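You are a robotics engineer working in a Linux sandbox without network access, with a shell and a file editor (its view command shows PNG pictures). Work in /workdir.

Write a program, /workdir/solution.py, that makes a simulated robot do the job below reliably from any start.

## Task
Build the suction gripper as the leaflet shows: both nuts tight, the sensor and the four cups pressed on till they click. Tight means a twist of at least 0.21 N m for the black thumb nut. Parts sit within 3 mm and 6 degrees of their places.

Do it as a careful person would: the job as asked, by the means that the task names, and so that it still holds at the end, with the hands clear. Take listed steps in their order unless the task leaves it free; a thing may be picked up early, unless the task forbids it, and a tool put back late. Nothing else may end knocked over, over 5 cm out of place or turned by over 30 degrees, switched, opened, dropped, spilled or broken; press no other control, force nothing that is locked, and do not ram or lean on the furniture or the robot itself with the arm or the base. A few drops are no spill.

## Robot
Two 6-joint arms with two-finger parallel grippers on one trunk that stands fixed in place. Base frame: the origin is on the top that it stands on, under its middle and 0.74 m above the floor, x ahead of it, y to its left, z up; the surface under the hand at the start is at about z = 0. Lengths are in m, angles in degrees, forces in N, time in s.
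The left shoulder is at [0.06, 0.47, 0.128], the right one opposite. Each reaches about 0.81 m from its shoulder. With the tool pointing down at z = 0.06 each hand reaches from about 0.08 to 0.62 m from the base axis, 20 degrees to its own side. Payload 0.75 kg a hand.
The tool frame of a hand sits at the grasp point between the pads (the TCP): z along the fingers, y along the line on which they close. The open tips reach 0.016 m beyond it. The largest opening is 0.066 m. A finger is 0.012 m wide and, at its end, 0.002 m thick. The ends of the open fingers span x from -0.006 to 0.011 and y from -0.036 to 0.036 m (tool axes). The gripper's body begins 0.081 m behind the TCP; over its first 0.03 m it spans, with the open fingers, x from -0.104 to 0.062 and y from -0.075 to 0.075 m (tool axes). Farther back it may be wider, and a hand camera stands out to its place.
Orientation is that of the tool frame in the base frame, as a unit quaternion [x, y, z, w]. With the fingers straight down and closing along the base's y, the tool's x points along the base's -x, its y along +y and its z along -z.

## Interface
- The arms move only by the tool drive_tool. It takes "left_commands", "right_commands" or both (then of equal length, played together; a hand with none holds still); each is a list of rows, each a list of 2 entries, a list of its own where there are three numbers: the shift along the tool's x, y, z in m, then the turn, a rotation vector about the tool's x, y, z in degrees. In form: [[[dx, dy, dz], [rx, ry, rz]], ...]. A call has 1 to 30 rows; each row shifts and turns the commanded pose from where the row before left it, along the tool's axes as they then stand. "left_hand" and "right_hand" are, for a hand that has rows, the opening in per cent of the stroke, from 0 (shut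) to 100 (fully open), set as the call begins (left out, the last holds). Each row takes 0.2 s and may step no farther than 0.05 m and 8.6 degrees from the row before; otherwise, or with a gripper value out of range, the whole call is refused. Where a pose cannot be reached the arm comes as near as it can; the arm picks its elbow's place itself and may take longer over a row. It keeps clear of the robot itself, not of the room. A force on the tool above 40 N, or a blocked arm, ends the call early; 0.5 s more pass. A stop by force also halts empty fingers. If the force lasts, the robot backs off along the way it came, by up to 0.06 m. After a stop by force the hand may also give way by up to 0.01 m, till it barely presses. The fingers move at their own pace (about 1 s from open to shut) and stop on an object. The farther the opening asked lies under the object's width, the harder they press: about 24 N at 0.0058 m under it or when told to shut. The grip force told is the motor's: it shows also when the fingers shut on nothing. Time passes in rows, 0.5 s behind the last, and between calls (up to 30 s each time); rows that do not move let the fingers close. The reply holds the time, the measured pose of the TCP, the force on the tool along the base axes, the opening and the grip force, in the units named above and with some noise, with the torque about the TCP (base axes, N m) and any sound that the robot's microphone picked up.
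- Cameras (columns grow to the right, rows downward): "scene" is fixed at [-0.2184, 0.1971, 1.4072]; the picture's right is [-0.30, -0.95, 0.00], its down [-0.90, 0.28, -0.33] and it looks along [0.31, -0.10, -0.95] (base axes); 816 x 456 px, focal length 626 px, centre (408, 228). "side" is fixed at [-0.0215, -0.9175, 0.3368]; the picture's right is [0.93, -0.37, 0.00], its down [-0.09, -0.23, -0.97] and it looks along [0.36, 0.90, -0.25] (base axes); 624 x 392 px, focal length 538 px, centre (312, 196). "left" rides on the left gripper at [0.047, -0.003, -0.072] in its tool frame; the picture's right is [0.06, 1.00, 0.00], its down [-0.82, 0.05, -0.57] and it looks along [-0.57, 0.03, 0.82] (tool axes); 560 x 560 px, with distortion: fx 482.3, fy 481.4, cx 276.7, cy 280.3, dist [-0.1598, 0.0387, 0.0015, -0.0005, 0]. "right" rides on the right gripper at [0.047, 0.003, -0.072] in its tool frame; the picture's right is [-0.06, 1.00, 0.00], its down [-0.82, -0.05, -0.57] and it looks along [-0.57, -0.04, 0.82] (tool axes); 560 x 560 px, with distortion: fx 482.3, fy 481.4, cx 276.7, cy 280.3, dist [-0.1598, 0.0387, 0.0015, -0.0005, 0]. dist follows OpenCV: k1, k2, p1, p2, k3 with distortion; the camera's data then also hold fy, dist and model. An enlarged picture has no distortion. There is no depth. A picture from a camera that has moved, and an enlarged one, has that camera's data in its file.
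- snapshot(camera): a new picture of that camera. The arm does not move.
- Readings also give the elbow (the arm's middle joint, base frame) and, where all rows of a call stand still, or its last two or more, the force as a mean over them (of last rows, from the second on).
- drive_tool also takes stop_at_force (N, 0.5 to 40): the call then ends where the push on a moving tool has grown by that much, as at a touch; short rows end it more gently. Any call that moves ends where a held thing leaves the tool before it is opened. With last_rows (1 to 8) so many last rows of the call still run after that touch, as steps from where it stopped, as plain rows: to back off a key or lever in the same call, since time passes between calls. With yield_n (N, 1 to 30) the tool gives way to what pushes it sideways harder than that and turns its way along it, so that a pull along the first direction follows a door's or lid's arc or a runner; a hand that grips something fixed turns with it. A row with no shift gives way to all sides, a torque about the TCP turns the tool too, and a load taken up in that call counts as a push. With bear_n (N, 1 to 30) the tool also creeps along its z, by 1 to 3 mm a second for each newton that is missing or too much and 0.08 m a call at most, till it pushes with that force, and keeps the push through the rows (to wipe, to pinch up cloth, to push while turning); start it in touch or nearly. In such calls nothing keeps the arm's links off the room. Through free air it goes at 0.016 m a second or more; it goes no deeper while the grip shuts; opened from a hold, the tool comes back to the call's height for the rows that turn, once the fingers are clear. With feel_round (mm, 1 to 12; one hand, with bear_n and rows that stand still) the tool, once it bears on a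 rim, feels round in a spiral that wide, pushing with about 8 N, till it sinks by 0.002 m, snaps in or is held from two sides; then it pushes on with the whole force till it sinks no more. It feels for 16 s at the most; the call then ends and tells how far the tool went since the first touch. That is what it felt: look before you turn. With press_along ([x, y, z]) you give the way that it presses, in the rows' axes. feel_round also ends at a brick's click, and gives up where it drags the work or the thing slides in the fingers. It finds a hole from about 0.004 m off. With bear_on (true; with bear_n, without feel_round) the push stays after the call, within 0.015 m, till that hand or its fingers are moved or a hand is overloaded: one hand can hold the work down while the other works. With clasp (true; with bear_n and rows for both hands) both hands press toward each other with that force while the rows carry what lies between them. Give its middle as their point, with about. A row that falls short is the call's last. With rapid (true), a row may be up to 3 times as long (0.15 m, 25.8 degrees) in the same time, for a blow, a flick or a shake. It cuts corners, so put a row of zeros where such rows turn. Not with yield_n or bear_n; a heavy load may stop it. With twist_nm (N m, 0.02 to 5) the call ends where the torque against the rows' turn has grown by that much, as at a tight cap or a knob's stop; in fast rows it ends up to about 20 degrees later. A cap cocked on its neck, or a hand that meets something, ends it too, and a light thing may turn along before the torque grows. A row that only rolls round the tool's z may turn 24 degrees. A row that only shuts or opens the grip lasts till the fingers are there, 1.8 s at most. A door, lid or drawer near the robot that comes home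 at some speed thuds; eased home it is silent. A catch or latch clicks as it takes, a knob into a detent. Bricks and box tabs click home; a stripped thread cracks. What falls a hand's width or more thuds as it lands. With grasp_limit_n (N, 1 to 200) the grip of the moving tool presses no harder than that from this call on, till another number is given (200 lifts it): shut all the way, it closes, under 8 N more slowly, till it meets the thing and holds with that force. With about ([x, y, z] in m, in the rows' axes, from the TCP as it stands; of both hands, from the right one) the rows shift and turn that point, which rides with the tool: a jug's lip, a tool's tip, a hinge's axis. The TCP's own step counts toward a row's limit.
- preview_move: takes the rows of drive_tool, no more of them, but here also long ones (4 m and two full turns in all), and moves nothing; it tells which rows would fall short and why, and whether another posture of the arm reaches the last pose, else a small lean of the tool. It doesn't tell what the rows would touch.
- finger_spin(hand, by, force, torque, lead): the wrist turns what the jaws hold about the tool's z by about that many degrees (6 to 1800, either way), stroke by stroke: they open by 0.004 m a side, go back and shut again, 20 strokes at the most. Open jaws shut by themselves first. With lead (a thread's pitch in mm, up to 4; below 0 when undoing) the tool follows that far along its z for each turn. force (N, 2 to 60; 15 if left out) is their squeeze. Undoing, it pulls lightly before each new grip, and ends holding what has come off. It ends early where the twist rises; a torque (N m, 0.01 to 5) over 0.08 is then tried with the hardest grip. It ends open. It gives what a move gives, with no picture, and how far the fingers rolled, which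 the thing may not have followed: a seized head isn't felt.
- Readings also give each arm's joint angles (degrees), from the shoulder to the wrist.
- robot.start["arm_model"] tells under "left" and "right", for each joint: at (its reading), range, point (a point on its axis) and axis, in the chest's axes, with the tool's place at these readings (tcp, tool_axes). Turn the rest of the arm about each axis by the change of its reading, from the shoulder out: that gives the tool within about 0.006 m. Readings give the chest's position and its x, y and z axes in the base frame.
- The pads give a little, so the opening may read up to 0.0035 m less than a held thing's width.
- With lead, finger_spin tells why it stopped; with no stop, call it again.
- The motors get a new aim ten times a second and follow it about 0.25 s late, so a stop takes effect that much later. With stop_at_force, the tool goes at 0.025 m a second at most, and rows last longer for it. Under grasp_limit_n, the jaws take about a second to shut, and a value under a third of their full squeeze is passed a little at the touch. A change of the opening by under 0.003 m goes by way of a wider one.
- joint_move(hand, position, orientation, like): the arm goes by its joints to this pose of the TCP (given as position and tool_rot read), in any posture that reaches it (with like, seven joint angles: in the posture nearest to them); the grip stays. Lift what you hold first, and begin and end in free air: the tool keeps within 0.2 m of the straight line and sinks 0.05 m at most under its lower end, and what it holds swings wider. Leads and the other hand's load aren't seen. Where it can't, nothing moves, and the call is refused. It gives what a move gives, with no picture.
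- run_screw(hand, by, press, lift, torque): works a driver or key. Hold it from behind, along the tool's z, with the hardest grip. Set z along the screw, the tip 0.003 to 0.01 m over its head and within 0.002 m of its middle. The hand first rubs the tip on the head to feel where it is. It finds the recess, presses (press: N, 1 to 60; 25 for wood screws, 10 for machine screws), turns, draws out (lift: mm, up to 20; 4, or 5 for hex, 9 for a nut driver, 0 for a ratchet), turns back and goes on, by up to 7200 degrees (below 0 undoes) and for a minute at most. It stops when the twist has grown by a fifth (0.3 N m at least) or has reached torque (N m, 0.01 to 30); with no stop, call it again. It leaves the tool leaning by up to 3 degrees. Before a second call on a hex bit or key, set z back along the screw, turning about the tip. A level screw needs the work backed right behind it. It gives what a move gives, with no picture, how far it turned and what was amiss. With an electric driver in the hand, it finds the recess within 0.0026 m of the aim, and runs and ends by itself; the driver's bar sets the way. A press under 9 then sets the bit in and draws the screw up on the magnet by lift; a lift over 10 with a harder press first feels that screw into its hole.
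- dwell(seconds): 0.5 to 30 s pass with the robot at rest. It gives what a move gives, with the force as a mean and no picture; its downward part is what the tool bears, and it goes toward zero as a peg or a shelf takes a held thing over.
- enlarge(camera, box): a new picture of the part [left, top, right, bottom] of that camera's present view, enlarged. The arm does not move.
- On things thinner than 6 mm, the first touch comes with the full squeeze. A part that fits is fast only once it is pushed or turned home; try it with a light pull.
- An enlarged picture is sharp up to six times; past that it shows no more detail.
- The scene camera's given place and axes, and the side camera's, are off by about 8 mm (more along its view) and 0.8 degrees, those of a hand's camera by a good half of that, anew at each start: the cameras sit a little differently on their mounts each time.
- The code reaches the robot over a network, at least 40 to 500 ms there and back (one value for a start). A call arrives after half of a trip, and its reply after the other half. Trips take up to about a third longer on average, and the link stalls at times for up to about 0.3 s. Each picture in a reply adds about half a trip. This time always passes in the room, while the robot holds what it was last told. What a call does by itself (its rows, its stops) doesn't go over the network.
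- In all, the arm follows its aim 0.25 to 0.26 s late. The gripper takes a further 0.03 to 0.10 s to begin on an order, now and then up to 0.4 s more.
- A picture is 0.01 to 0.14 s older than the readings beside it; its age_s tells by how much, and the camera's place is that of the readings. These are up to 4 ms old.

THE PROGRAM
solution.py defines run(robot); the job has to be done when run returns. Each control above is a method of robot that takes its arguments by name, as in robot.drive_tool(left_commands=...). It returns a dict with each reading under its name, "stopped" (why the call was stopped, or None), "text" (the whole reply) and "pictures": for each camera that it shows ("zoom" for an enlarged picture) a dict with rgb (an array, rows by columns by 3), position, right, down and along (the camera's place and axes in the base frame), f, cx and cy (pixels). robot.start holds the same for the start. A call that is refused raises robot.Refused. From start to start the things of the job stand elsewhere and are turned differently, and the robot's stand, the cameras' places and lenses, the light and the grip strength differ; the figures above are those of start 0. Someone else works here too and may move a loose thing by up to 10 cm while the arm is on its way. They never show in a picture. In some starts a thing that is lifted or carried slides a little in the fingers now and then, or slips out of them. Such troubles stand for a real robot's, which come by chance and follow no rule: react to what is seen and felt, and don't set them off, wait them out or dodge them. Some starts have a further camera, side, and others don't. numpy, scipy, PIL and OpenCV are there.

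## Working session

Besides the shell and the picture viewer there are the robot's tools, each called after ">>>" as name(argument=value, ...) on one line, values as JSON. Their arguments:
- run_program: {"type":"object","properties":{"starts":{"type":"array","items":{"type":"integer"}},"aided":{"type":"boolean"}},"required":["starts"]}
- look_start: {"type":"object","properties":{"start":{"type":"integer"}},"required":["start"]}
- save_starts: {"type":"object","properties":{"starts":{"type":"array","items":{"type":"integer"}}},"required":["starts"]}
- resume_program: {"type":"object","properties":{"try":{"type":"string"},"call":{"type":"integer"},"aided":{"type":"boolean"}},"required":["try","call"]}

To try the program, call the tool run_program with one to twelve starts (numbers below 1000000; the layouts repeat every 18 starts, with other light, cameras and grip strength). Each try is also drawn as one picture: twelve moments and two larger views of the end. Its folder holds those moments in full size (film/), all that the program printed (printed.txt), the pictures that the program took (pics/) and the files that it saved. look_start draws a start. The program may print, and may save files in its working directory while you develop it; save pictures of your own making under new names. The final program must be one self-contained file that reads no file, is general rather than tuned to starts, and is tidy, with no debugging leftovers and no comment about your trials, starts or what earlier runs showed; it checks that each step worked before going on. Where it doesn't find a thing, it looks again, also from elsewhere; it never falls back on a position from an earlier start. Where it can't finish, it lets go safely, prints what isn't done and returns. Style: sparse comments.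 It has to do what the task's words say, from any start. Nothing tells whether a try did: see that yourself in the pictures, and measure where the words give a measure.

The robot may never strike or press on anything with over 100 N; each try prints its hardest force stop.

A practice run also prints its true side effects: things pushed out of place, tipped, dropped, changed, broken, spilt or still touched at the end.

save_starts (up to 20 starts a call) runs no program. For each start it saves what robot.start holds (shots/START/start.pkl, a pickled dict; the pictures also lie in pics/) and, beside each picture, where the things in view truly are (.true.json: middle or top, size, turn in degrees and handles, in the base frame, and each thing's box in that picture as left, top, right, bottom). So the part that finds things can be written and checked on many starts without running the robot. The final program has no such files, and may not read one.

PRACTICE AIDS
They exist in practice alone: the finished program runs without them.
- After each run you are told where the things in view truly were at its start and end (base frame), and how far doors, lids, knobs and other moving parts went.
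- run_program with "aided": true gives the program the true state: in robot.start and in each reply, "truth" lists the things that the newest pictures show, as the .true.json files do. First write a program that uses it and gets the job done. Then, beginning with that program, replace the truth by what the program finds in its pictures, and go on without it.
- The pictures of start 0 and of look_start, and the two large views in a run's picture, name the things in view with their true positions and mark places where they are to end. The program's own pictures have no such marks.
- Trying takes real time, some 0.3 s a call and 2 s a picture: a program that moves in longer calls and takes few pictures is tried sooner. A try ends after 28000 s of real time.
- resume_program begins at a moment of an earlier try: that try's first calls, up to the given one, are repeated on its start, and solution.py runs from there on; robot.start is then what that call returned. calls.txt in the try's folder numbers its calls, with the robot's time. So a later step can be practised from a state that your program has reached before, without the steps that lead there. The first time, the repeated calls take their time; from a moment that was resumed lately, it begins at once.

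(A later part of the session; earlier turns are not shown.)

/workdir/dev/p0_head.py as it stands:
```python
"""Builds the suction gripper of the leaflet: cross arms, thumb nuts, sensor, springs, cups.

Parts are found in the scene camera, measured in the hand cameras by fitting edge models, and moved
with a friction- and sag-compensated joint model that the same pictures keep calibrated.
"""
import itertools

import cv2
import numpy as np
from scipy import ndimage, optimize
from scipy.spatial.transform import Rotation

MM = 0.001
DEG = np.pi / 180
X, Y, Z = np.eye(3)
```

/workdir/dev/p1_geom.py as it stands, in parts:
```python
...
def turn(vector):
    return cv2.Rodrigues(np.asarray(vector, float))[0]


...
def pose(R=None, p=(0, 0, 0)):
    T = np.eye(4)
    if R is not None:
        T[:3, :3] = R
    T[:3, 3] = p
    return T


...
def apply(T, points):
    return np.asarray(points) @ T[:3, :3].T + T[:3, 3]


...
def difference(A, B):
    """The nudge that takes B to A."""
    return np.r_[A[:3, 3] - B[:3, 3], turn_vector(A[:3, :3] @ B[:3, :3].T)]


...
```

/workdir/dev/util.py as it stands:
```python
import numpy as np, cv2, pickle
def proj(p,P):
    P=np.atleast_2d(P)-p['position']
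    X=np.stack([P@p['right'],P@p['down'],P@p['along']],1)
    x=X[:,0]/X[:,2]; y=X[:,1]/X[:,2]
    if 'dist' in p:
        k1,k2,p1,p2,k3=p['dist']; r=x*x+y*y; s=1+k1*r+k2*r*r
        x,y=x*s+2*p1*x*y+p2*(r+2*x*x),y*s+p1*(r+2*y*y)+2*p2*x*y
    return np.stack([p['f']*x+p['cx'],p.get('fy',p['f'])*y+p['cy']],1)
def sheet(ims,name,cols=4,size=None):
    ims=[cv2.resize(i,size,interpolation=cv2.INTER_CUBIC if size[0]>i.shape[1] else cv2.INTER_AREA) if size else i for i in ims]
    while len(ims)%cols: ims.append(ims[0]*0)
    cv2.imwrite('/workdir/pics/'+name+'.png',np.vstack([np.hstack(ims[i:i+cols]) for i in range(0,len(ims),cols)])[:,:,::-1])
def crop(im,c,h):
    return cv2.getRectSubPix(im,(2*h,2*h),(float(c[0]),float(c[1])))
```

View /workdir/pics/a.png

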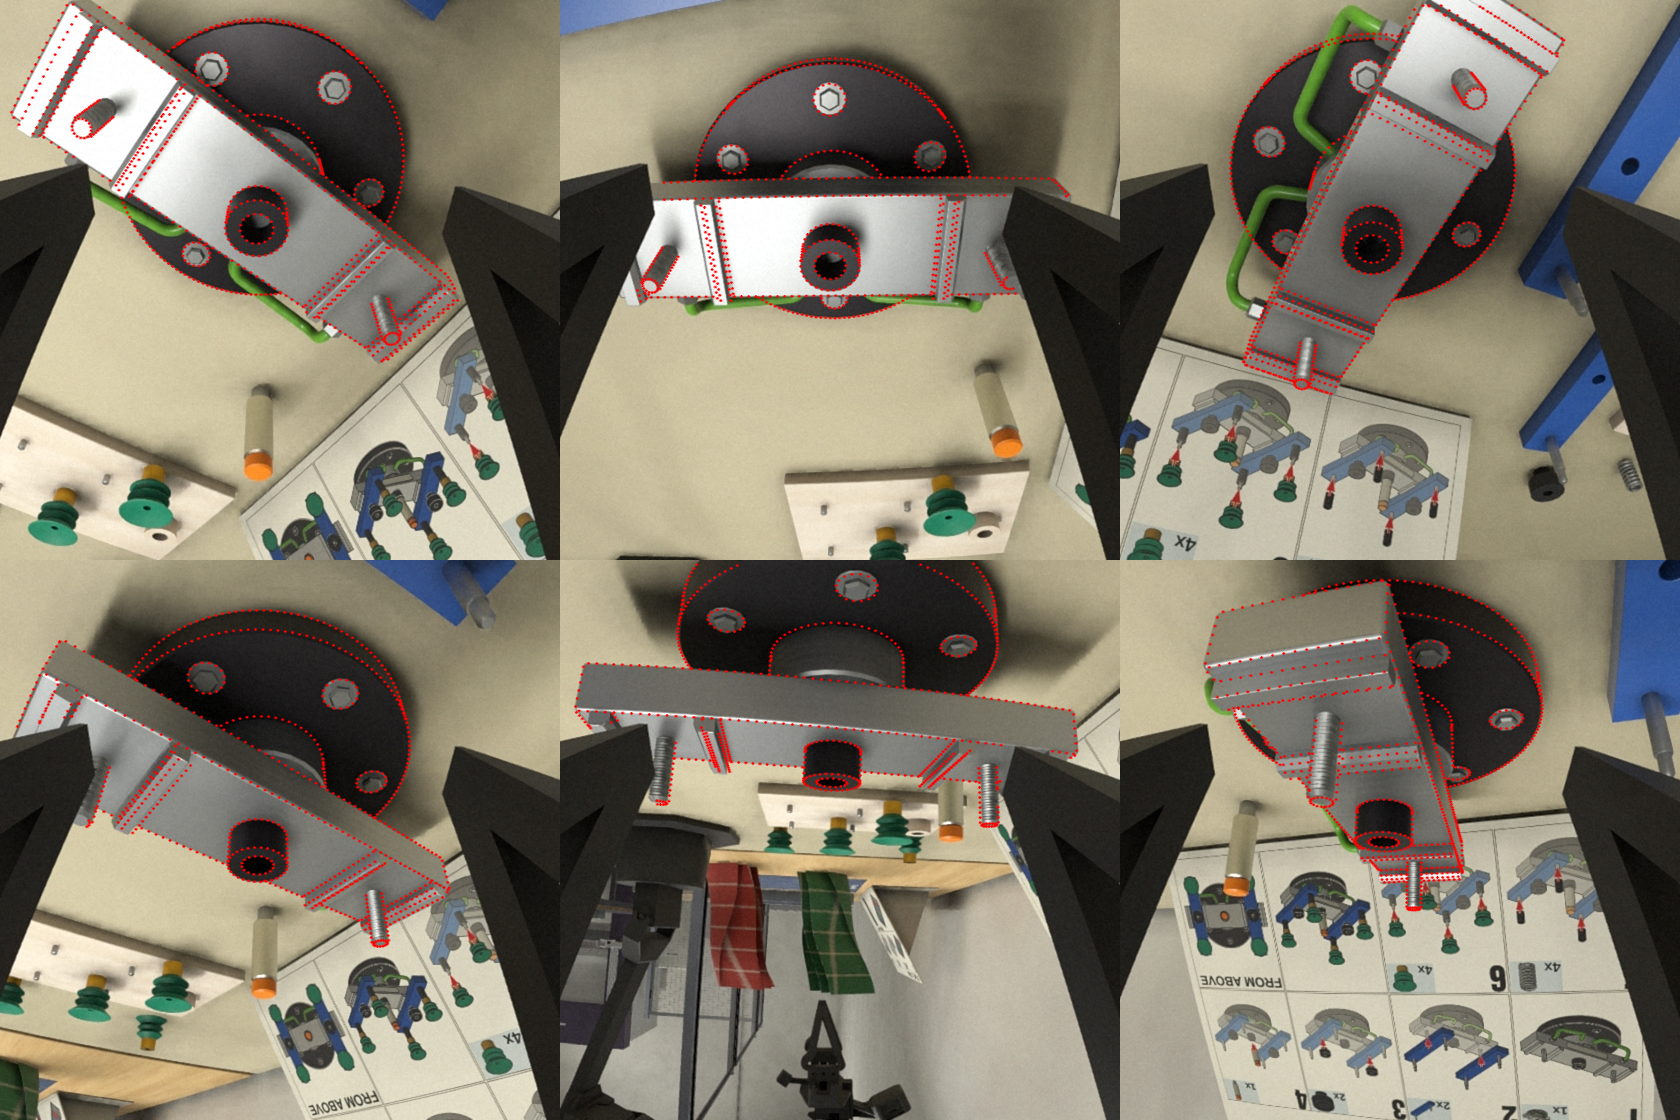

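```bash
cd /workdir/dev; cat > kin0.py <<'E'
from v0 import *
def Rz(a): return turn(Z*a)
def Ry(a): return turn(Y*a)
L1,D1,L2,L3=0.30585,np.arctan2(0.05955,0.3),0.3,0.1997
def fk(th,sh):
    A=Rz(th[0]); B=A@Ry(th[1]+th[2]); R=B@Rz(th[3])@Ry(th[4])@Rz(th[5])
    return pose(R,sh+L1*(A@Ry(th[1]+D1))[:,2]+L2*B[:,2]+L3*R[:,2])
def jac(th,sh):
    T=fk(th,sh); return np.stack([difference(fk(th+1e-6*e,sh),T)/1e-6 for e in np.eye(6)],1)
def ik(T,th,sh):
    th=th.copy()
    for i in range(8): th+=np.linalg.lstsq(jac(th,sh),difference(T,fk(th,sh)),rcond=1e-4)[0]
    return th
def read(r,h):
    s=-1 if h=='left' else 1
    q=np.radians(np.delete(r[h+'_joint angles'],2))*[s,1,1,s,1,s]
    return q,pose(Rotation.from_quat(r[h+'_tool_rot']).as_matrix(),r[h+'_position']),np.array([0.06,-0.47*s,0.1279])
if __name__=='__main__':
    np.set_printoptions(suppress=True,linewidth=200,precision=2)
    for s in (0,5,9):
        st=pickle.load(open(f'../shots/{s}/start.pkl','rb')); print(st['chest position'],st['chest axes'],st['arm_model']['left']['point'][1],st['arm_model']['right']['point'][1],st['arm_model']['left']['range'])
    for run in('003_start0','004_start2'):
      L=pickle.load(open(f'../runs/{run}/log.pkl','rb')); last={h:read(L[0][3],h)[0] for h in('left','right')}; c=0
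      for n,t,k,r in L:
        if n=='joint_move' and c<22:
            c+=1
            h=k['hand']; q,T,sh=read(r,h); Tc=pose(Rotation.from_quat(k['orientation']).as_matrix(),k['position'])
            qc=ik(Tc,q,sh); tau=jac(q,sh).T@np.r_[r[h+'_force'],r[h+'_torque']]
            print(h[0],'fkerr',difference(T,fk(q,sh))[:3]/MM,'q',np.round(q/DEG),'dir',np.sign(np.round((q-last[h])/DEG)).astype(int),'qc-q',(qc-q)/DEG,'tau',tau); last[h]=q
E
python3 kin0.py
```

```text
[0.0, 0.0003, 0.1279] [[1.0, -0.0004, 0.0], [0.0004, 1.0, 0.0], [0.0, 0.0, 1.0]] [0.06, 0.47, 0.0] [0.06, -0.47, 0.0] [[-175.0, 175.0], [-104.0, 70.0], [0.0, 0.0], [2.0, 178.0], [-175.0, 175.0], [-105.0, 126.0], [-175.0, 175.0]]
[0.0001, 0.0, 0.128] [[1.0, -0.0004, 0.0], [0.0004, 1.0, 0.0], [0.0, 0.0, 1.0]] [0.06, 0.47, 0.0] [0.06, -0.47, 0.0] [[-175.0, 175.0], [-104.0, 70.0], [0.0, 0.0], [2.0, 178.0], [-175.0, 175.0], [-105.0, 126.0], [-175.0, 175.0]]
[0.0, 0.0, 0.1279] [[1.0, -0.0004, 0.0], [0.0004, 1.0, 0.0], [0.0, 0.0, 1.0]] [0.06, 0.47, 0.0] [0.06, -0.47, 0.0] [[-175.0, 175.0], [-104.0, 70.0], [0.0, 0.0], [2.0, 178.0], [-175.0, 175.0], [-105.0, 126.0], [-175.0, 175.0]]
r fkerr [-0.03 -0.29 -0.11] q [  5. -21. 108.   0.  94.   5.] dir [-1 -1  1  0 -1 -1] qc-q [-0.44 -1.53  0.21  0.   -0.28 -0.24] tau [ 0.01 -0.15 -2.25  0.05 -1.02  0.02]
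l fkerr [ 0.16  0.12 -0.09] q [-63.  22.  70.  -0.  90.  -3.] dir [-1  1 -1  0 -1  1] qc-q [-0.14 -0.08 -1.07  0.   -0.15  0.16] tau [ 0.17  1.27  3.29  0.04  2.24 -0.04]
l fkerr [ 0.23 -0.06  0.31] q [-64.  16.  81.  -0.  85.  -3.] dir [ 0 -1  1  0 -1  0] qc-q [-0.04 -2.34  0.26 -0.   -0.22 -0.34] tau [ 0.24 -0.24 -2.94  0.07 -1.98  0.02]
l fkerr [-0.55 -0.25  0.21] q [-59.  21.  71.  -0.  88.  41.] dir [ 1  1 -1  0  1  1] qc-q [ 0.1  -0.32 -0.73  0.    0.06  0.6 ] tau [-0.04  1.66  3.7  -0.04  2.    0.  ]
l fkerr [-0.07 -0.29  0.09] q [-58.  30.  57.  -0.  94.  82.] dir [ 1  1 -1  0  1  1] qc-q [ 0.11 -0.3  -0.96  0.    0.06  0.51] tau [-0.78  2.11  4.14 -0.33  2.57 -0.04]
l fkerr [-0.16 -0.22  0.69] q [-68.  24.  69.  -0.  89. -48.] dir [-1 -1  1  0 -1 -1] qc-q [-0.11 -2.36 -0.13  0.    0.08 -0.31] tau [-0.21 -0.94 -3.76 -0.12 -2.46  0.02]
l fkerr [ 0.07  0.24 -0.35] q [-70.  31.  55.  -0.  95. -89.] dir [-1  1 -1  0  1 -1] qc-q [-0.16 -0.34 -0.74 -0.    0.08 -0.56] tau [ 0.24  1.71  4.    0.12  2.72 -0.  ]
l fkerr [ 0.07 -0.18  0.12] q [ -67.   40.   40.   -0.  101. -126.] dir [ 1  1 -1  0  1 -1] qc-q [ 0.1  -0.3  -0.97 -0.    0.17 -0.4 ] tau [0.21 2.09 4.06 0.1  3.26 0.02]
l fkerr [-0.52 -0.14  0.41] q [ -63.   35.   52.   -0.   96. -163.] dir [ 1 -1  1  0 -1 -1] qc-q [ 0.12 -2.68  0.16 -0.   -0.08 -0.38] tau [-0.2  -1.23 -3.97 -0.05 -3.17  0.01]
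l fkerr [-0.4  -0.01  0.29] q [-63.  34.  53.   0.  96. 117.] dir [0 0 1 0 0 1] qc-q [ 0.02 -2.28 -0.34 -0.1  -0.08  0.12] tau [-0.3  -0.   -1.71 -0.14 -1.58 -0.01]
l fkerr [ 0.07 -0.46  0.35] q [-64.   1. 108.   2.  53.  -5.] dir [-1 -1  1  1 -1 -1] qc-q [-0.15 -2.12  0.41  0.12 -0.72 -0.46] tau [ 0.09 -0.7  -3.45  0.13 -1.77  0.04]
l fkerr [0.26 0.1  0.29] q [-65.  -4. 123.   6.  28. -10.] dir [-1 -1  1  1 -1 -1] qc-q [-0.05 -1.78  0.14 -0.13 -0.41  0.23] tau [ 0.14 -0.08 -2.71  0.07 -1.32 -0.03]
l fkerr [ 0.18 -0.08  0.15] q [-40.  -1. 126. -58.  39.  92.] dir [ 1  1  1 -1  1  1] qc-q [ 0.2  -0.08  0.07 -0.37  0.21  0.29] tau [ 0.17 -1.26 -1.49 -0.28 -0.38  0.05]
l fkerr [ 0.32 -0.41  0.71] q [ -88.    9.  108. -140.  -56.   92.] dir [-1  1 -1 -1 -1  0] qc-q [-0.17 -0.23 -0.74  0.19 -0.2  -0.23] tau [ 1.08  0.69  3.03 -0.44 -1.49  0.02]
l fkerr [0.22 0.32 0.03] q [ -60.   14.   80.  -10.   64. -157.] dir [ 1  1 -1  1  1 -1] qc-q [ 0.12 -0.31 -0.76  0.2   0.16 -0.39] tau [-0.1   1.58  3.75  0.2   2.07  0.  ]
l fkerr [-0.37 -0.11 -0.35] q [ -69.   12.   88. -159.  -52.  -38.] dir [-1 -1  1 -1 -1  1] qc-q [-0.01 -2.2   0.03 -0.33 -0.31  0.33] tau [-1.08  0.07 -2.82  0.08  2.17  0.02]
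l fkerr [ 0.4  -0.26 -0.03] q [-64.  12.  74.  -0.  97.  -4.] dir [ 1  1 -1  1  1  1] qc-q [ 0.19 -2.26 -0.68  0.1   0.04  0.39] tau [-0.05  1.8   1.5  -0.11 -0.06 -0.06]
l fkerr [0.16 0.16 0.78] q [-63.  16.  80.  -0.  85.  -3.] dir [ 1  1  1  0 -1  1] qc-q [ 0.25 -0.32  0.31  0.   -0.58  0.35] tau [-0.05 -1.37 -1.52 -0.1  -0.28 -0.03]
l fkerr [-0.1  -0.21 -0.14] q [-63.  17.  80.   0.  85.  -3.] dir [0 1 0 0 0 0] qc-q [ 0.25 -1.02  0.21 -0.1  -0.38  0.25] tau [-0.24 -1.23 -2.27 -0.12 -0.93  0.01]
l fkerr [ 0.03 -0.07  0.08] q [-63.  17.  80.   0.  84.  -3.] dir [0 0 0 0 0 0] qc-q [ 0.25 -1.02  0.11 -0.1  -0.28  0.25] tau [-0.22 -0.74 -1.66 -0.11 -0.75 -0.01]
l fkerr [0.23 0.19 0.16] q [-62.  10.  76.  -0.  96. -61.] dir [ 1 -1 -1  0  1 -1] qc-q [ 0.2  -2.33 -0.64 -0.    0.07 -0.4 ] tau [-0.23  1.72  1.3  -0.15 -0.19 -0.03]
r fkerr [-0.24  0.07  0.21] q [ 39. -21. 108.  46.  61. -62.] dir [ 1 -1  1  1 -1 -1] qc-q [ 0.36 -0.   -0.16  0.62 -0.76 -0.51] tau [ 0.28 -0.73  0.24 -0.07  0.66  0.01]
l fkerr [ 0.15  0.06 -0.44] q [ -5. -21. 108.  -0.  94.  -5.] dir [ 1 -1  1  0 -1  1] qc-q [ 0.44 -1.33  0.11 -0.   -0.18  0.34] tau [-0.11  0.09 -2.12 -0.14 -1.06  0.01]
r fkerr [-0.27 -0.14  0.19] q [  5. -21. 108.  -0.  94.   5.] dir [-1 -1  1  0 -1 -1] qc-q [-0.34 -1.43  0.11  0.1  -0.08 -0.04] tau [ 0.03 -0.11 -2.02  0.09 -0.9   0.02]
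l fkerr [ 0.16 -0.44 -0.05] q [-56.   6.  86.   0.  89.  -0.] dir [-1  1 -1  0 -1  1] qc-q [-0.12  0.01 -0.89 -0.1  -0.42  0.3 ] tau [ 0.07  1.15  3.28 -0.01  1.93 -0.03]
l fkerr [ 0.19  0.01 -0.63] q [-56.   7.  93.   0.  79.  -0.] dir [ 0  1  1  0 -1  0] qc-q [-0.02  0.08  0.11 -0.2  -0.29  0.2 ] tau [ 0.11 -1.19 -1.14  0.13 -0.02 -0.01]
l fkerr [-0.04 -0.06  0.51] q [-56.   8.  81.   0.  93.  -0.] dir [ 0  0 -1  0  1  0] qc-q [-0.02 -0.98 -1.17 -0.1   0.55  0.2 ] tau [-0.22  1.25  1.86 -0.06  0.55  0.01]
l fkerr [ 0.03 -0.    0.28] q [-56. -22. 128.  -0.  56.  -0.] dir [ 0 -1  1  0 -1  0] qc-q [ -0.12 -12.36   7.64   0.1   -6.68   0.  ] tau [0.11 1.04 1.47 0.06 0.18 0.01]
l fkerr [0.14 0.09 0.29] q [-55. -22. 135.  -0.  48.  -0.] dir [ 1  0  1  0 -1  0] qc-q [-0.62 -8.92  7.98  0.3  -9.96  0.  ] tau [0.7  0.89 1.78 0.38 0.52 0.02]
l fkerr [0.01 0.21 0.04] q [-55. -22. 133.  -1.  52.   1.] dir [ 0  0 -1 -1  1  1] qc-q [ -0.82 -13.14  -2.94   1.     3.47  -0.7 ] tau [-0.45  0.07 -3.   -0.21 -1.66  0.04]
l fkerr [-0.03  0.02 -0.01] q [-55.  -7. 102.  -0.  85.  -0.] dir [ 0  1 -1  1  1 -1] qc-q [-0.02  0.13 -1.01  0.    0.37  0.1 ] tau [0.17 0.83 2.75 0.08 1.13 0.03]
l fkerr [0.25 0.13 0.24] q [-55.  -5. 109.  -0.  76.  -0.] dir [ 0  1  1  0 -1  0] qc-q [-0.02 -0.06  0.34  0.   -0.48  0.1 ] tau [-0.2  -1.26 -1.18 -0.17  0.12 -0.04]
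l fkerr [ 0.31 -0.44  0.27] q [-55.  -5.  97.  -0.  91.  -0.] dir [ 0  0 -1  0  1  0] qc-q [-0.02 -1.72 -1.17  0.    0.39  0.1 ] tau [ 0.09  1.56  1.23  0.05 -0.32 -0.01]
l fkerr [-0.18 -0.22  0.13] q [-73.  -4. 109.  -0.  76.  -0.] dir [-1  1  1  0 -1  0] qc-q [-0.3  -0.01  0.22 -0.   -0.41  0.1 ] tau [-0.17 -1.48 -1.52 -0.14  0.02 -0.01]
l fkerr [-0.51 -0.28 -0.2 ] q [-73.  -1. 115.   0.  66.  -0.] dir [ 0  1  1  0 -1  0] qc-q [-0.1  -0.01  0.34 -0.1  -0.54  0.1 ] tau [ 0.3  -1.11 -0.97  0.09  0.13 -0.02]
l fkerr [ 0.07 -0.15  0.37] q [-74.  -3. 105.  -0.  81.  -0.] dir [ 0 -1 -1  0  1  0] qc-q [ 0.   -1.88 -0.93 -0.    0.31  0.1 ] tau [-0.17  1.45  1.06 -0.13 -0.34  0.01]
l fkerr [ 0.14 -0.15  0.56] q [-73. -21. 128.  -0.  56.  -0.] dir [ 0 -1  1  0 -1  0] qc-q [ -0.1  -12.69  13.33  -0.   -14.34   0.  ] tau [ 0.12  0.84  1.91  0.02  0.59 -0.03]
l fkerr [-0.07 -0.24  0.44] q [-73. -21. 141.  -1.  40.   1.] dir [ 0  0  1 -1 -1  1] qc-q [ -0.3   -7.34   7.71   1.   -10.77  -0.9 ] tau [-0.37  0.81  0.91 -0.19  0.21  0.01]
l fkerr [ 0.03 -0.03  0.36] q [-73. -21. 140.  -1.  43.   1.] dir [ 0  0 -1  0  1  0] qc-q [ -0.4  -14.49  -3.65   1.2    6.04  -0.8 ] tau [ 0.35 -0.04 -0.87  0.11 -0.32 -0.03]
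l fkerr [-0.07  0.47  0.06] q [-14. -10. 116.   0.  74.   0.] dir [ 1  1 -1  1  1 -1] qc-q [ 0.3   0.07 -0.92 -0.1   0.45 -0.2 ] tau [-0.06  0.44  2.48 -0.06  1.17 -0.  ]
l fkerr [0.41 0.26 0.39] q [-14.  -6. 121.   0.  65.  -0.] dir [ 0  1  1  0 -1  0] qc-q [ 0.1   0.16  0.16 -0.1  -0.32 -0.  ] tau [-0.14 -0.97 -1.25 -0.01 -0.09  0.01]
l fkerr [-0.03 -0.15 -0.19] q [-14.  -9. 111.   0.  80.  -0.] dir [ 0 -1 -1  0  1  0] qc-q [ 0.1  -1.55 -1.14 -0.1   0.69 -0.  ] tau [ 0.06  1.21  1.11  0.12 -0.23  0.01]
l fkerr [-0.07  0.07 -0.01] q [-26. -16. 130.   0.  38.  -0.] dir [-1 -1  1  0 -1  0] qc-q [-0.15 -1.65  0.17 -0.2  -0.42  0.2 ] tau [ 0.06  0.04 -2.56  0.08 -1.34  0.03]
l fkerr [-0.19 -0.38  0.05] q [-26. -12. 136.   0.  27.  -0.] dir [ 0  1  1  0 -1  0] qc-q [-0.15  0.11  0.13 -0.2  -0.34  0.1 ] tau [ 0.02 -1.21 -1.27  0.07 -0.27  0.05]
```

```bash
cd /workdir/dev; python3 - <<'E'
from kin0 import *
np.set_printoptions(suppress=True,linewidth=200,precision=3)
L=pickle.load(open('../runs/004_start2/log.pkl','rb')); c=0
for n,t,k,r in L:
    if n=='joint_move':
        h=k['hand']; q,T,sh=read(r,h); e=np.linalg.norm(T[:3,3]-k['position'])
        if e>0.022 or r['stopped']: print(h,np.array(k['position']),T[:3,3],np.round(q/DEG,1),r['stopped'],[l for l in r['text'].split('\n') if not l.startswith(('left','right','chest','clock'))],[k for k in r if not k.startswith(('left_','right_','chest','clock'))])
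E
cat ../runs/004_start2/printed.txt
```

```text
left [0.214 0.244 0.18 ] [0.226 0.227 0.159] [-55.6 -22.3 127.7  -0.1  56.   -0. ] stopped (left hand): the arm was blocked (upper arm on something outside); the commanded pose is now the measured one ['the left upper arm leant on something, up to 124 N', 'hardest press of base, trunk or arm so far: 122 N', 'stops so far: 1', 'stopped (left hand): the arm was blocked (upper arm on something outside); the commanded pose is now the measured one'] ['stopped', 'text', 'the left upper arm leant on something, up to 124 N', 'hardest press of base, trunk or arm so far', 'stops so far', 'stopped (left hand)', 'truth', 'pictures']
left [0.214 0.244 0.13 ] [0.221 0.238 0.123] [-55.1 -22.4 135.3  -0.3  48.   -0. ] stopped (left hand): the arm was blocked (upper arm on something outside); the commanded pose is now the measured one ['the left upper arm leant on something, up to 46 N', 'hardest press of base, trunk or arm so far: 122 N', 'stops so far: 2', 'stopped (left hand): the arm was blocked (upper arm on something outside); the commanded pose is now the measured one'] ['stopped', 'text', 'the left upper arm leant on something, up to 46 N', 'hardest press of base, trunk or arm so far', 'stops so far', 'stopped (left hand)', 'truth', 'pictures']
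left [0.214 0.244 0.21 ] [0.22  0.238 0.132] [-54.9 -22.4 133.   -1.   52.    0.7] stopped (left hand): the arm was blocked (upper arm on something outside); the commanded pose is now the measured one ['the left upper arm leant on something, up to 45 N', 'hardest press of base, trunk or arm so far: 122 N', 'stops so far: 3', 'stopped (left hand): the arm was blocked (upper arm on something outside); the commanded pose is now the measured one'] ['stopped', 'text', 'the left upper arm leant on something, up to 45 N', 'hardest press of base, trunk or arm so far', 'stops so far', 'stopped (left hand)', 'truth', 'pictures']
left [0.136 0.213 0.145] [0.143 0.192 0.149] [-73.4 -21.1 128.4  -0.   56.4  -0. ] stopped (left hand): the arm was blocked (upper arm on something outside); the commanded pose is now the measured one ['the left upper arm leant on something, up to 73 N', 'hardest press of base, trunk or arm so far: 122 N', 'stops so far: 4', 'stopped (left hand): the arm was blocked (upper arm on something outside); the commanded pose is now the measured one'] ['stopped', 'text', 'the left upper arm leant on something, up to 73 N', 'hardest press of base, trunk or arm so far', 'stops so far', 'stopped (left hand)', 'truth', 'pictures']
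left [0.136 0.213 0.095] [0.137 0.207 0.091] [-73.2 -21.1 141.2  -1.   40.3   0.9] stopped (left hand): the arm was blocked (upper arm on something outside); the commanded pose is now the measured one ['the left upper arm leant on something, up to 52 N', 'hardest press of base, trunk or arm so far: 122 N', 'stops so far: 5', 'stopped (left hand): the arm was blocked (upper arm on something outside); the commanded pose is now the measured one'] ['stopped', 'text', 'the left upper arm leant on something, up to 52 N', 'hardest press of base, trunk or arm so far', 'stops so far', 'stopped (left hand)', 'truth', 'pictures']
left [0.136 0.213 0.175] [0.136 0.21  0.092] [-73.1 -21.1 140.5  -1.2  42.7   0.8] stopped (left hand): the arm was blocked (upper arm on something outside); the commanded pose is now the measured one ['the left upper arm leant on something, up to 48 N', 'hardest press of base, trunk or arm so far: 122 N', 'stops so far: 6', 'stopped (left hand): the arm was blocked (upper arm on something outside); the commanded pose is now the measured one'] ['stopped', 'text', 'the left upper arm leant on something, up to 48 N', 'hardest press of base, trunk or arm so far', 'stops so far', 'stopped (left hand)', 'truth', 'pictures']
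86.31421756744385 72
```

```bash
cd /workdir/dev; python3 - <<'E'
from util import *
import json
ims=[]
for s in range(18):
    p=pickle.load(open(f'../shots/{s}/start.pkl','rb'))['pictures']['scene']
    xs=np.arange(0.85,-0.15,-0.004); ys=np.arange(0.8,-0.8,-0.004)
    Xg,Yg=np.meshgrid(xs,ys,indexing='ij')
    # correct the camera with the true boxes
    t=json.load(open(f'../shots/{s}/pics/000_scene.true.json'))['things']
    d=np.median([ (np.array(th['box']).reshape(2,2).mean(0)-proj(p,th['centre'])[0]) for th in t if 'box' in th and th['size'][1]<0.05],axis=0)
    uv=(proj(p,np.c_[Xg.ravel(),Yg.ravel(),0*Xg.ravel()])+d).reshape(*Xg.shape,2).astype(np.float32)
    im=cv2.remap(p['rgb'],uv[...,0],uv[...,1],cv2.INTER_LINEAR)
    for y in(0.6,0.7,-0.6): im[::4,int((0.8-y)/0.004)]=(255,0,0)
    for x in(0.6,0.7): im[int((0.85-x)/0.004),::4]=(255,0,0)
    cv2.putText(im,str(s),(5,240),0,0.7,(0,0,255),2)
    ims.append(im); print(s,np.round(d,1),np.round(p['position'],2),p['f'],end=' | ')
sheet(ims,'a',4)
E
```

```text
0 [-6.9  9.1] [-0.22  0.2   1.41] 626.4 | 1 [ 3.1 -7.3] [0.23 0.33 1.05] 414.7 | 2 [ 8.1 -3.3] [-0.14  0.09  1.07] 620.6 | 3 [-5.1 -3.9] [-0.08 -0.08  1.44] 626.4 | 4 [-3.6  0. ] [-0.17  0.01  1.07] 626.4 | 5 [ 2.4 -1.1] [-0.04 -0.02  1.03] 561.9 | 6 [2.2 3.4] [-0.06  0.22  1.42] 626.4 | 7 [-0.7 -0.4] [-0.05  0.13  1.08] 626.4 | 8 [14.4  4.3] [0.28 0.12 1.45] 626.4 | 9 [-3.2 -3.7] [-0.18  0.23  1.11] 626.4 | 10 [-3.7  1.1] [ 0.04 -0.    1.14] 556.9 | 11 [-0.6 -8.2] [0.35 0.26 1.48] 626.4 | 12 [-0.7 -0.3] [-0.13 -0.23  1.09] 556.5 | 13 [-10.   -0.1] [0.44 0.25 1.1 ] 454.8 | 14 [1.2 5.9] [ 0.02 -0.    1.14] 626.4 | 15 [-5.4 -1.4] [-0.01  0.26  1.4 ] 626.4 | 16 [-2.2 -3.9] [0.44 0.18 1.43] 626.4 | 17 [4.6 2.5] [ 0.56 -0.14  1.47] 626.4 | 
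```

View /workdir/pics/a.png

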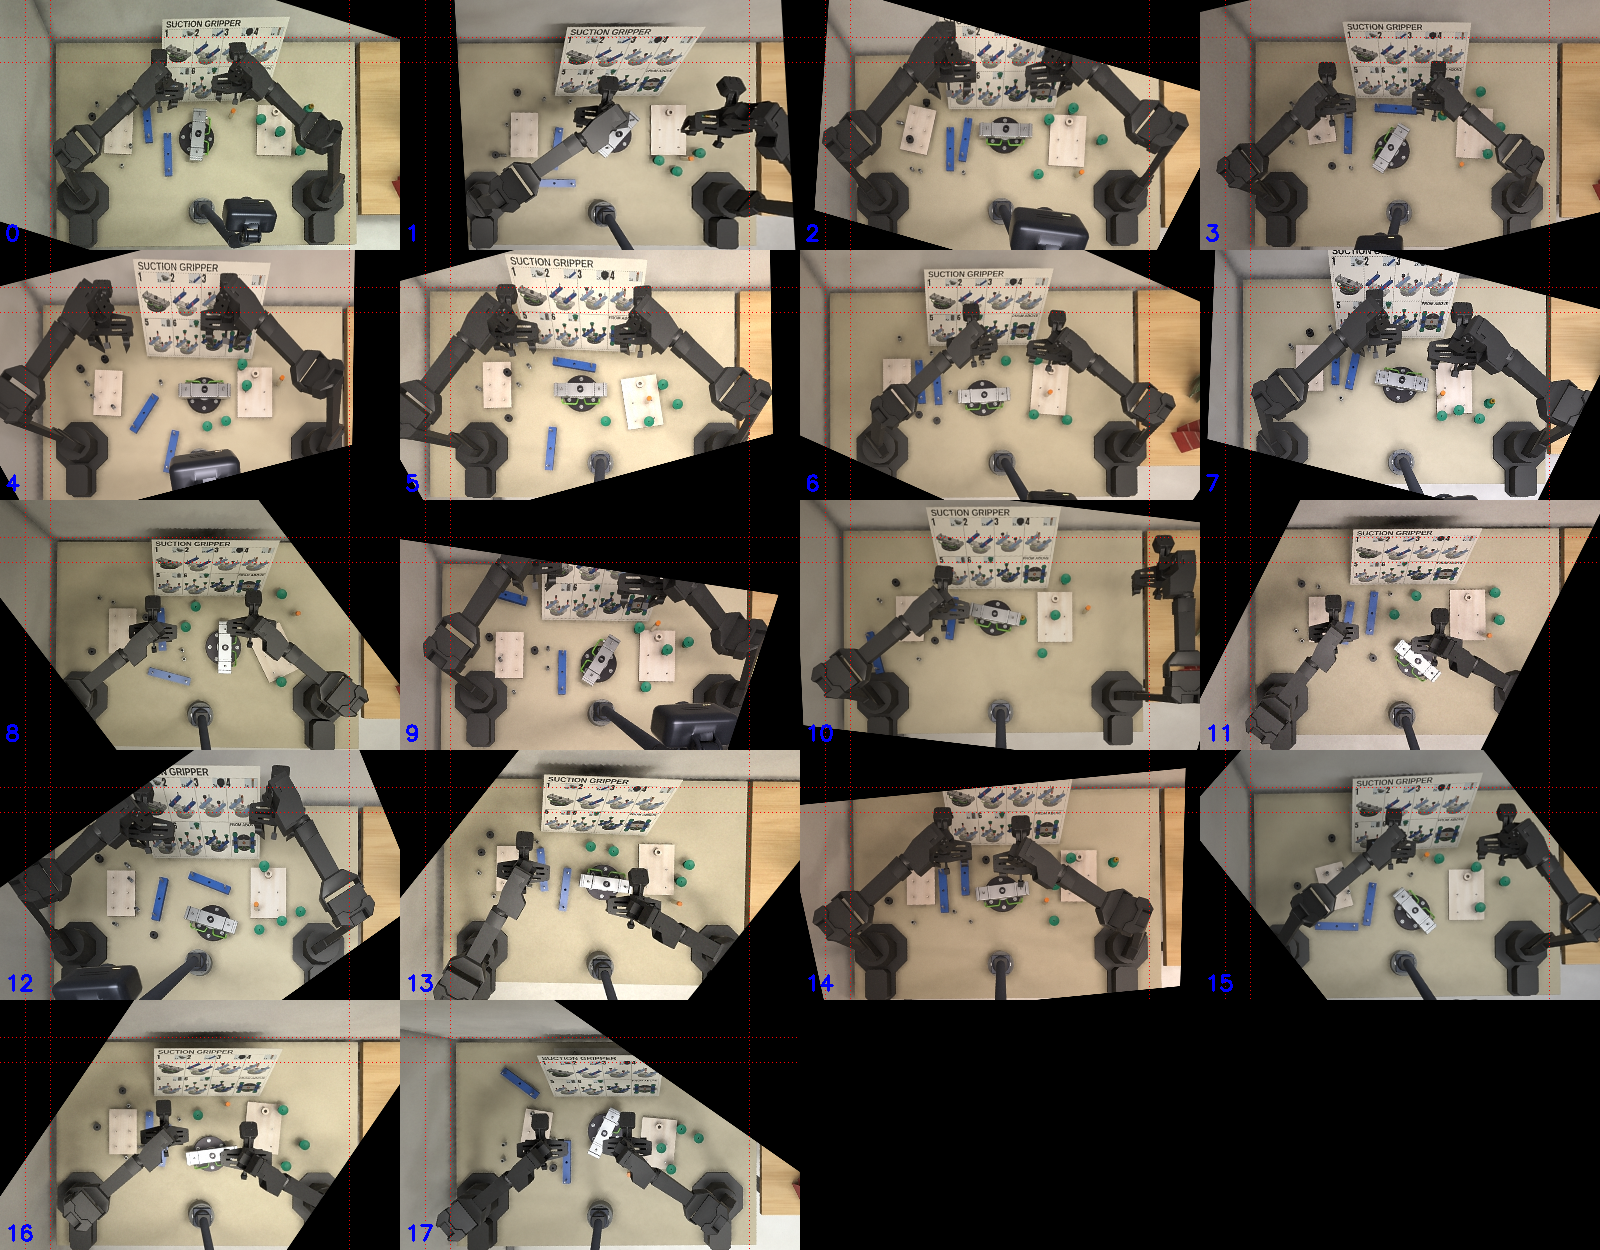

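```bash
cd /workdir; cat > solution.py <<'E'
import numpy as np, cv2, time, pickle
from scipy.spatial.transform import Rotation as Rot
LOG=[]
def ori(yaw,tilt=0):
    return Rot.from_euler('z',yaw,degrees=True)*Rot.from_quat([0,1,0,0])*Rot.from_euler('y',-tilt,degrees=True)
def run(robot):
    rng=np.random.default_rng(1)
    def call(name,tag='',**k):
        try: r=getattr(robot,name)(**k)
        except robot.Refused as e:
            print('refused',name,k,e); return None
        LOG.append((name,tag,k,r))
        if r['stopped']: print(r['stopped'])
        return r
    LOG.append(('start','',{},robot.start))
    def jm(h,p,R,like=None):
        return call('joint_move',hand=h,position=list(map(float,p)),orientation=R.as_quat().tolist())
    park=lambda h,s: jm(h,[0.3,0.3*s,0.27],ori(-35*s))
    for h,s in (('left',1),('right',-1)):
        p=np.array(robot.start[h+'_position']); 
        park(h,s)
    B=np.array([t['centre'] for t in robot.start['truth'] if t['name']=='gripper body'][0]); B[2]=0.045
    for h,s in (('left',1),('right',-1)):
        sh=np.array([0.06,0.47*s]); hd=np.degrees(np.arctan2(*(B[:2]-sh)[::-1]))
        for dy,tilt,dist in [(0,0,0.23),(0,0,0.28),(40,0,0.24),(-40,0,0.24),(75,0,0.26),(-75,0,0.26),(0,20,0.25),(45,25,0.25),(-45,25,0.25),(0,-15,0.25),(0,0,0.23)]:
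            yaw=hd+dy; a=np.radians(yaw); e=np.radians(55-tilt+12)
            cam=B+dist*np.array([-np.cos(a)*np.cos(e),-np.sin(a)*np.cos(e),np.sin(e)])
            R=ori(yaw,tilt); p=cam-R.apply([0.047,0,-0.072])
            w=p-0.2*R.apply([0,0,1])
            if np.linalg.norm(w-[*sh,0.128])>0.595 or np.linalg.norm(w[:2]-sh)<0.3: continue
            if jm(h,p,R): call('snapshot',camera=h,tag='view')
        for d in ([0,0.006,0],[0,-0.006,0],[0,-0.006,0],[0,0.006,0],[0.008,0,0],[-0.016,0,0],[0.008,0,0.012],[0,0,-0.024]):
            call('drive_tool',**{h+'_commands':[[d,[0,0,0]]]}); call('snapshot',camera=h,tag='view')
        for d in (2,-4):
            call('drive_tool',**{h+'_commands':[[[0,0,0],[0,0,d]]]}); call('snapshot',camera=h,tag='view')
        for d in (2,-4):
            call('drive_tool',**{h+'_commands':[[[0,0,0],[d,0,0]]]}); call('snapshot',camera=h,tag='view')
        park(h,s)
        for o in (60,20,100):
            call('drive_tool',**{h+'_commands':[[[0,0,0],[0,0,0]]]*4,h+'_hand':o}); call('snapshot',camera=h,tag='fing')
    pickle.dump(LOG,open('log.pkl','wb'))
E
```

```text
(no output)
```

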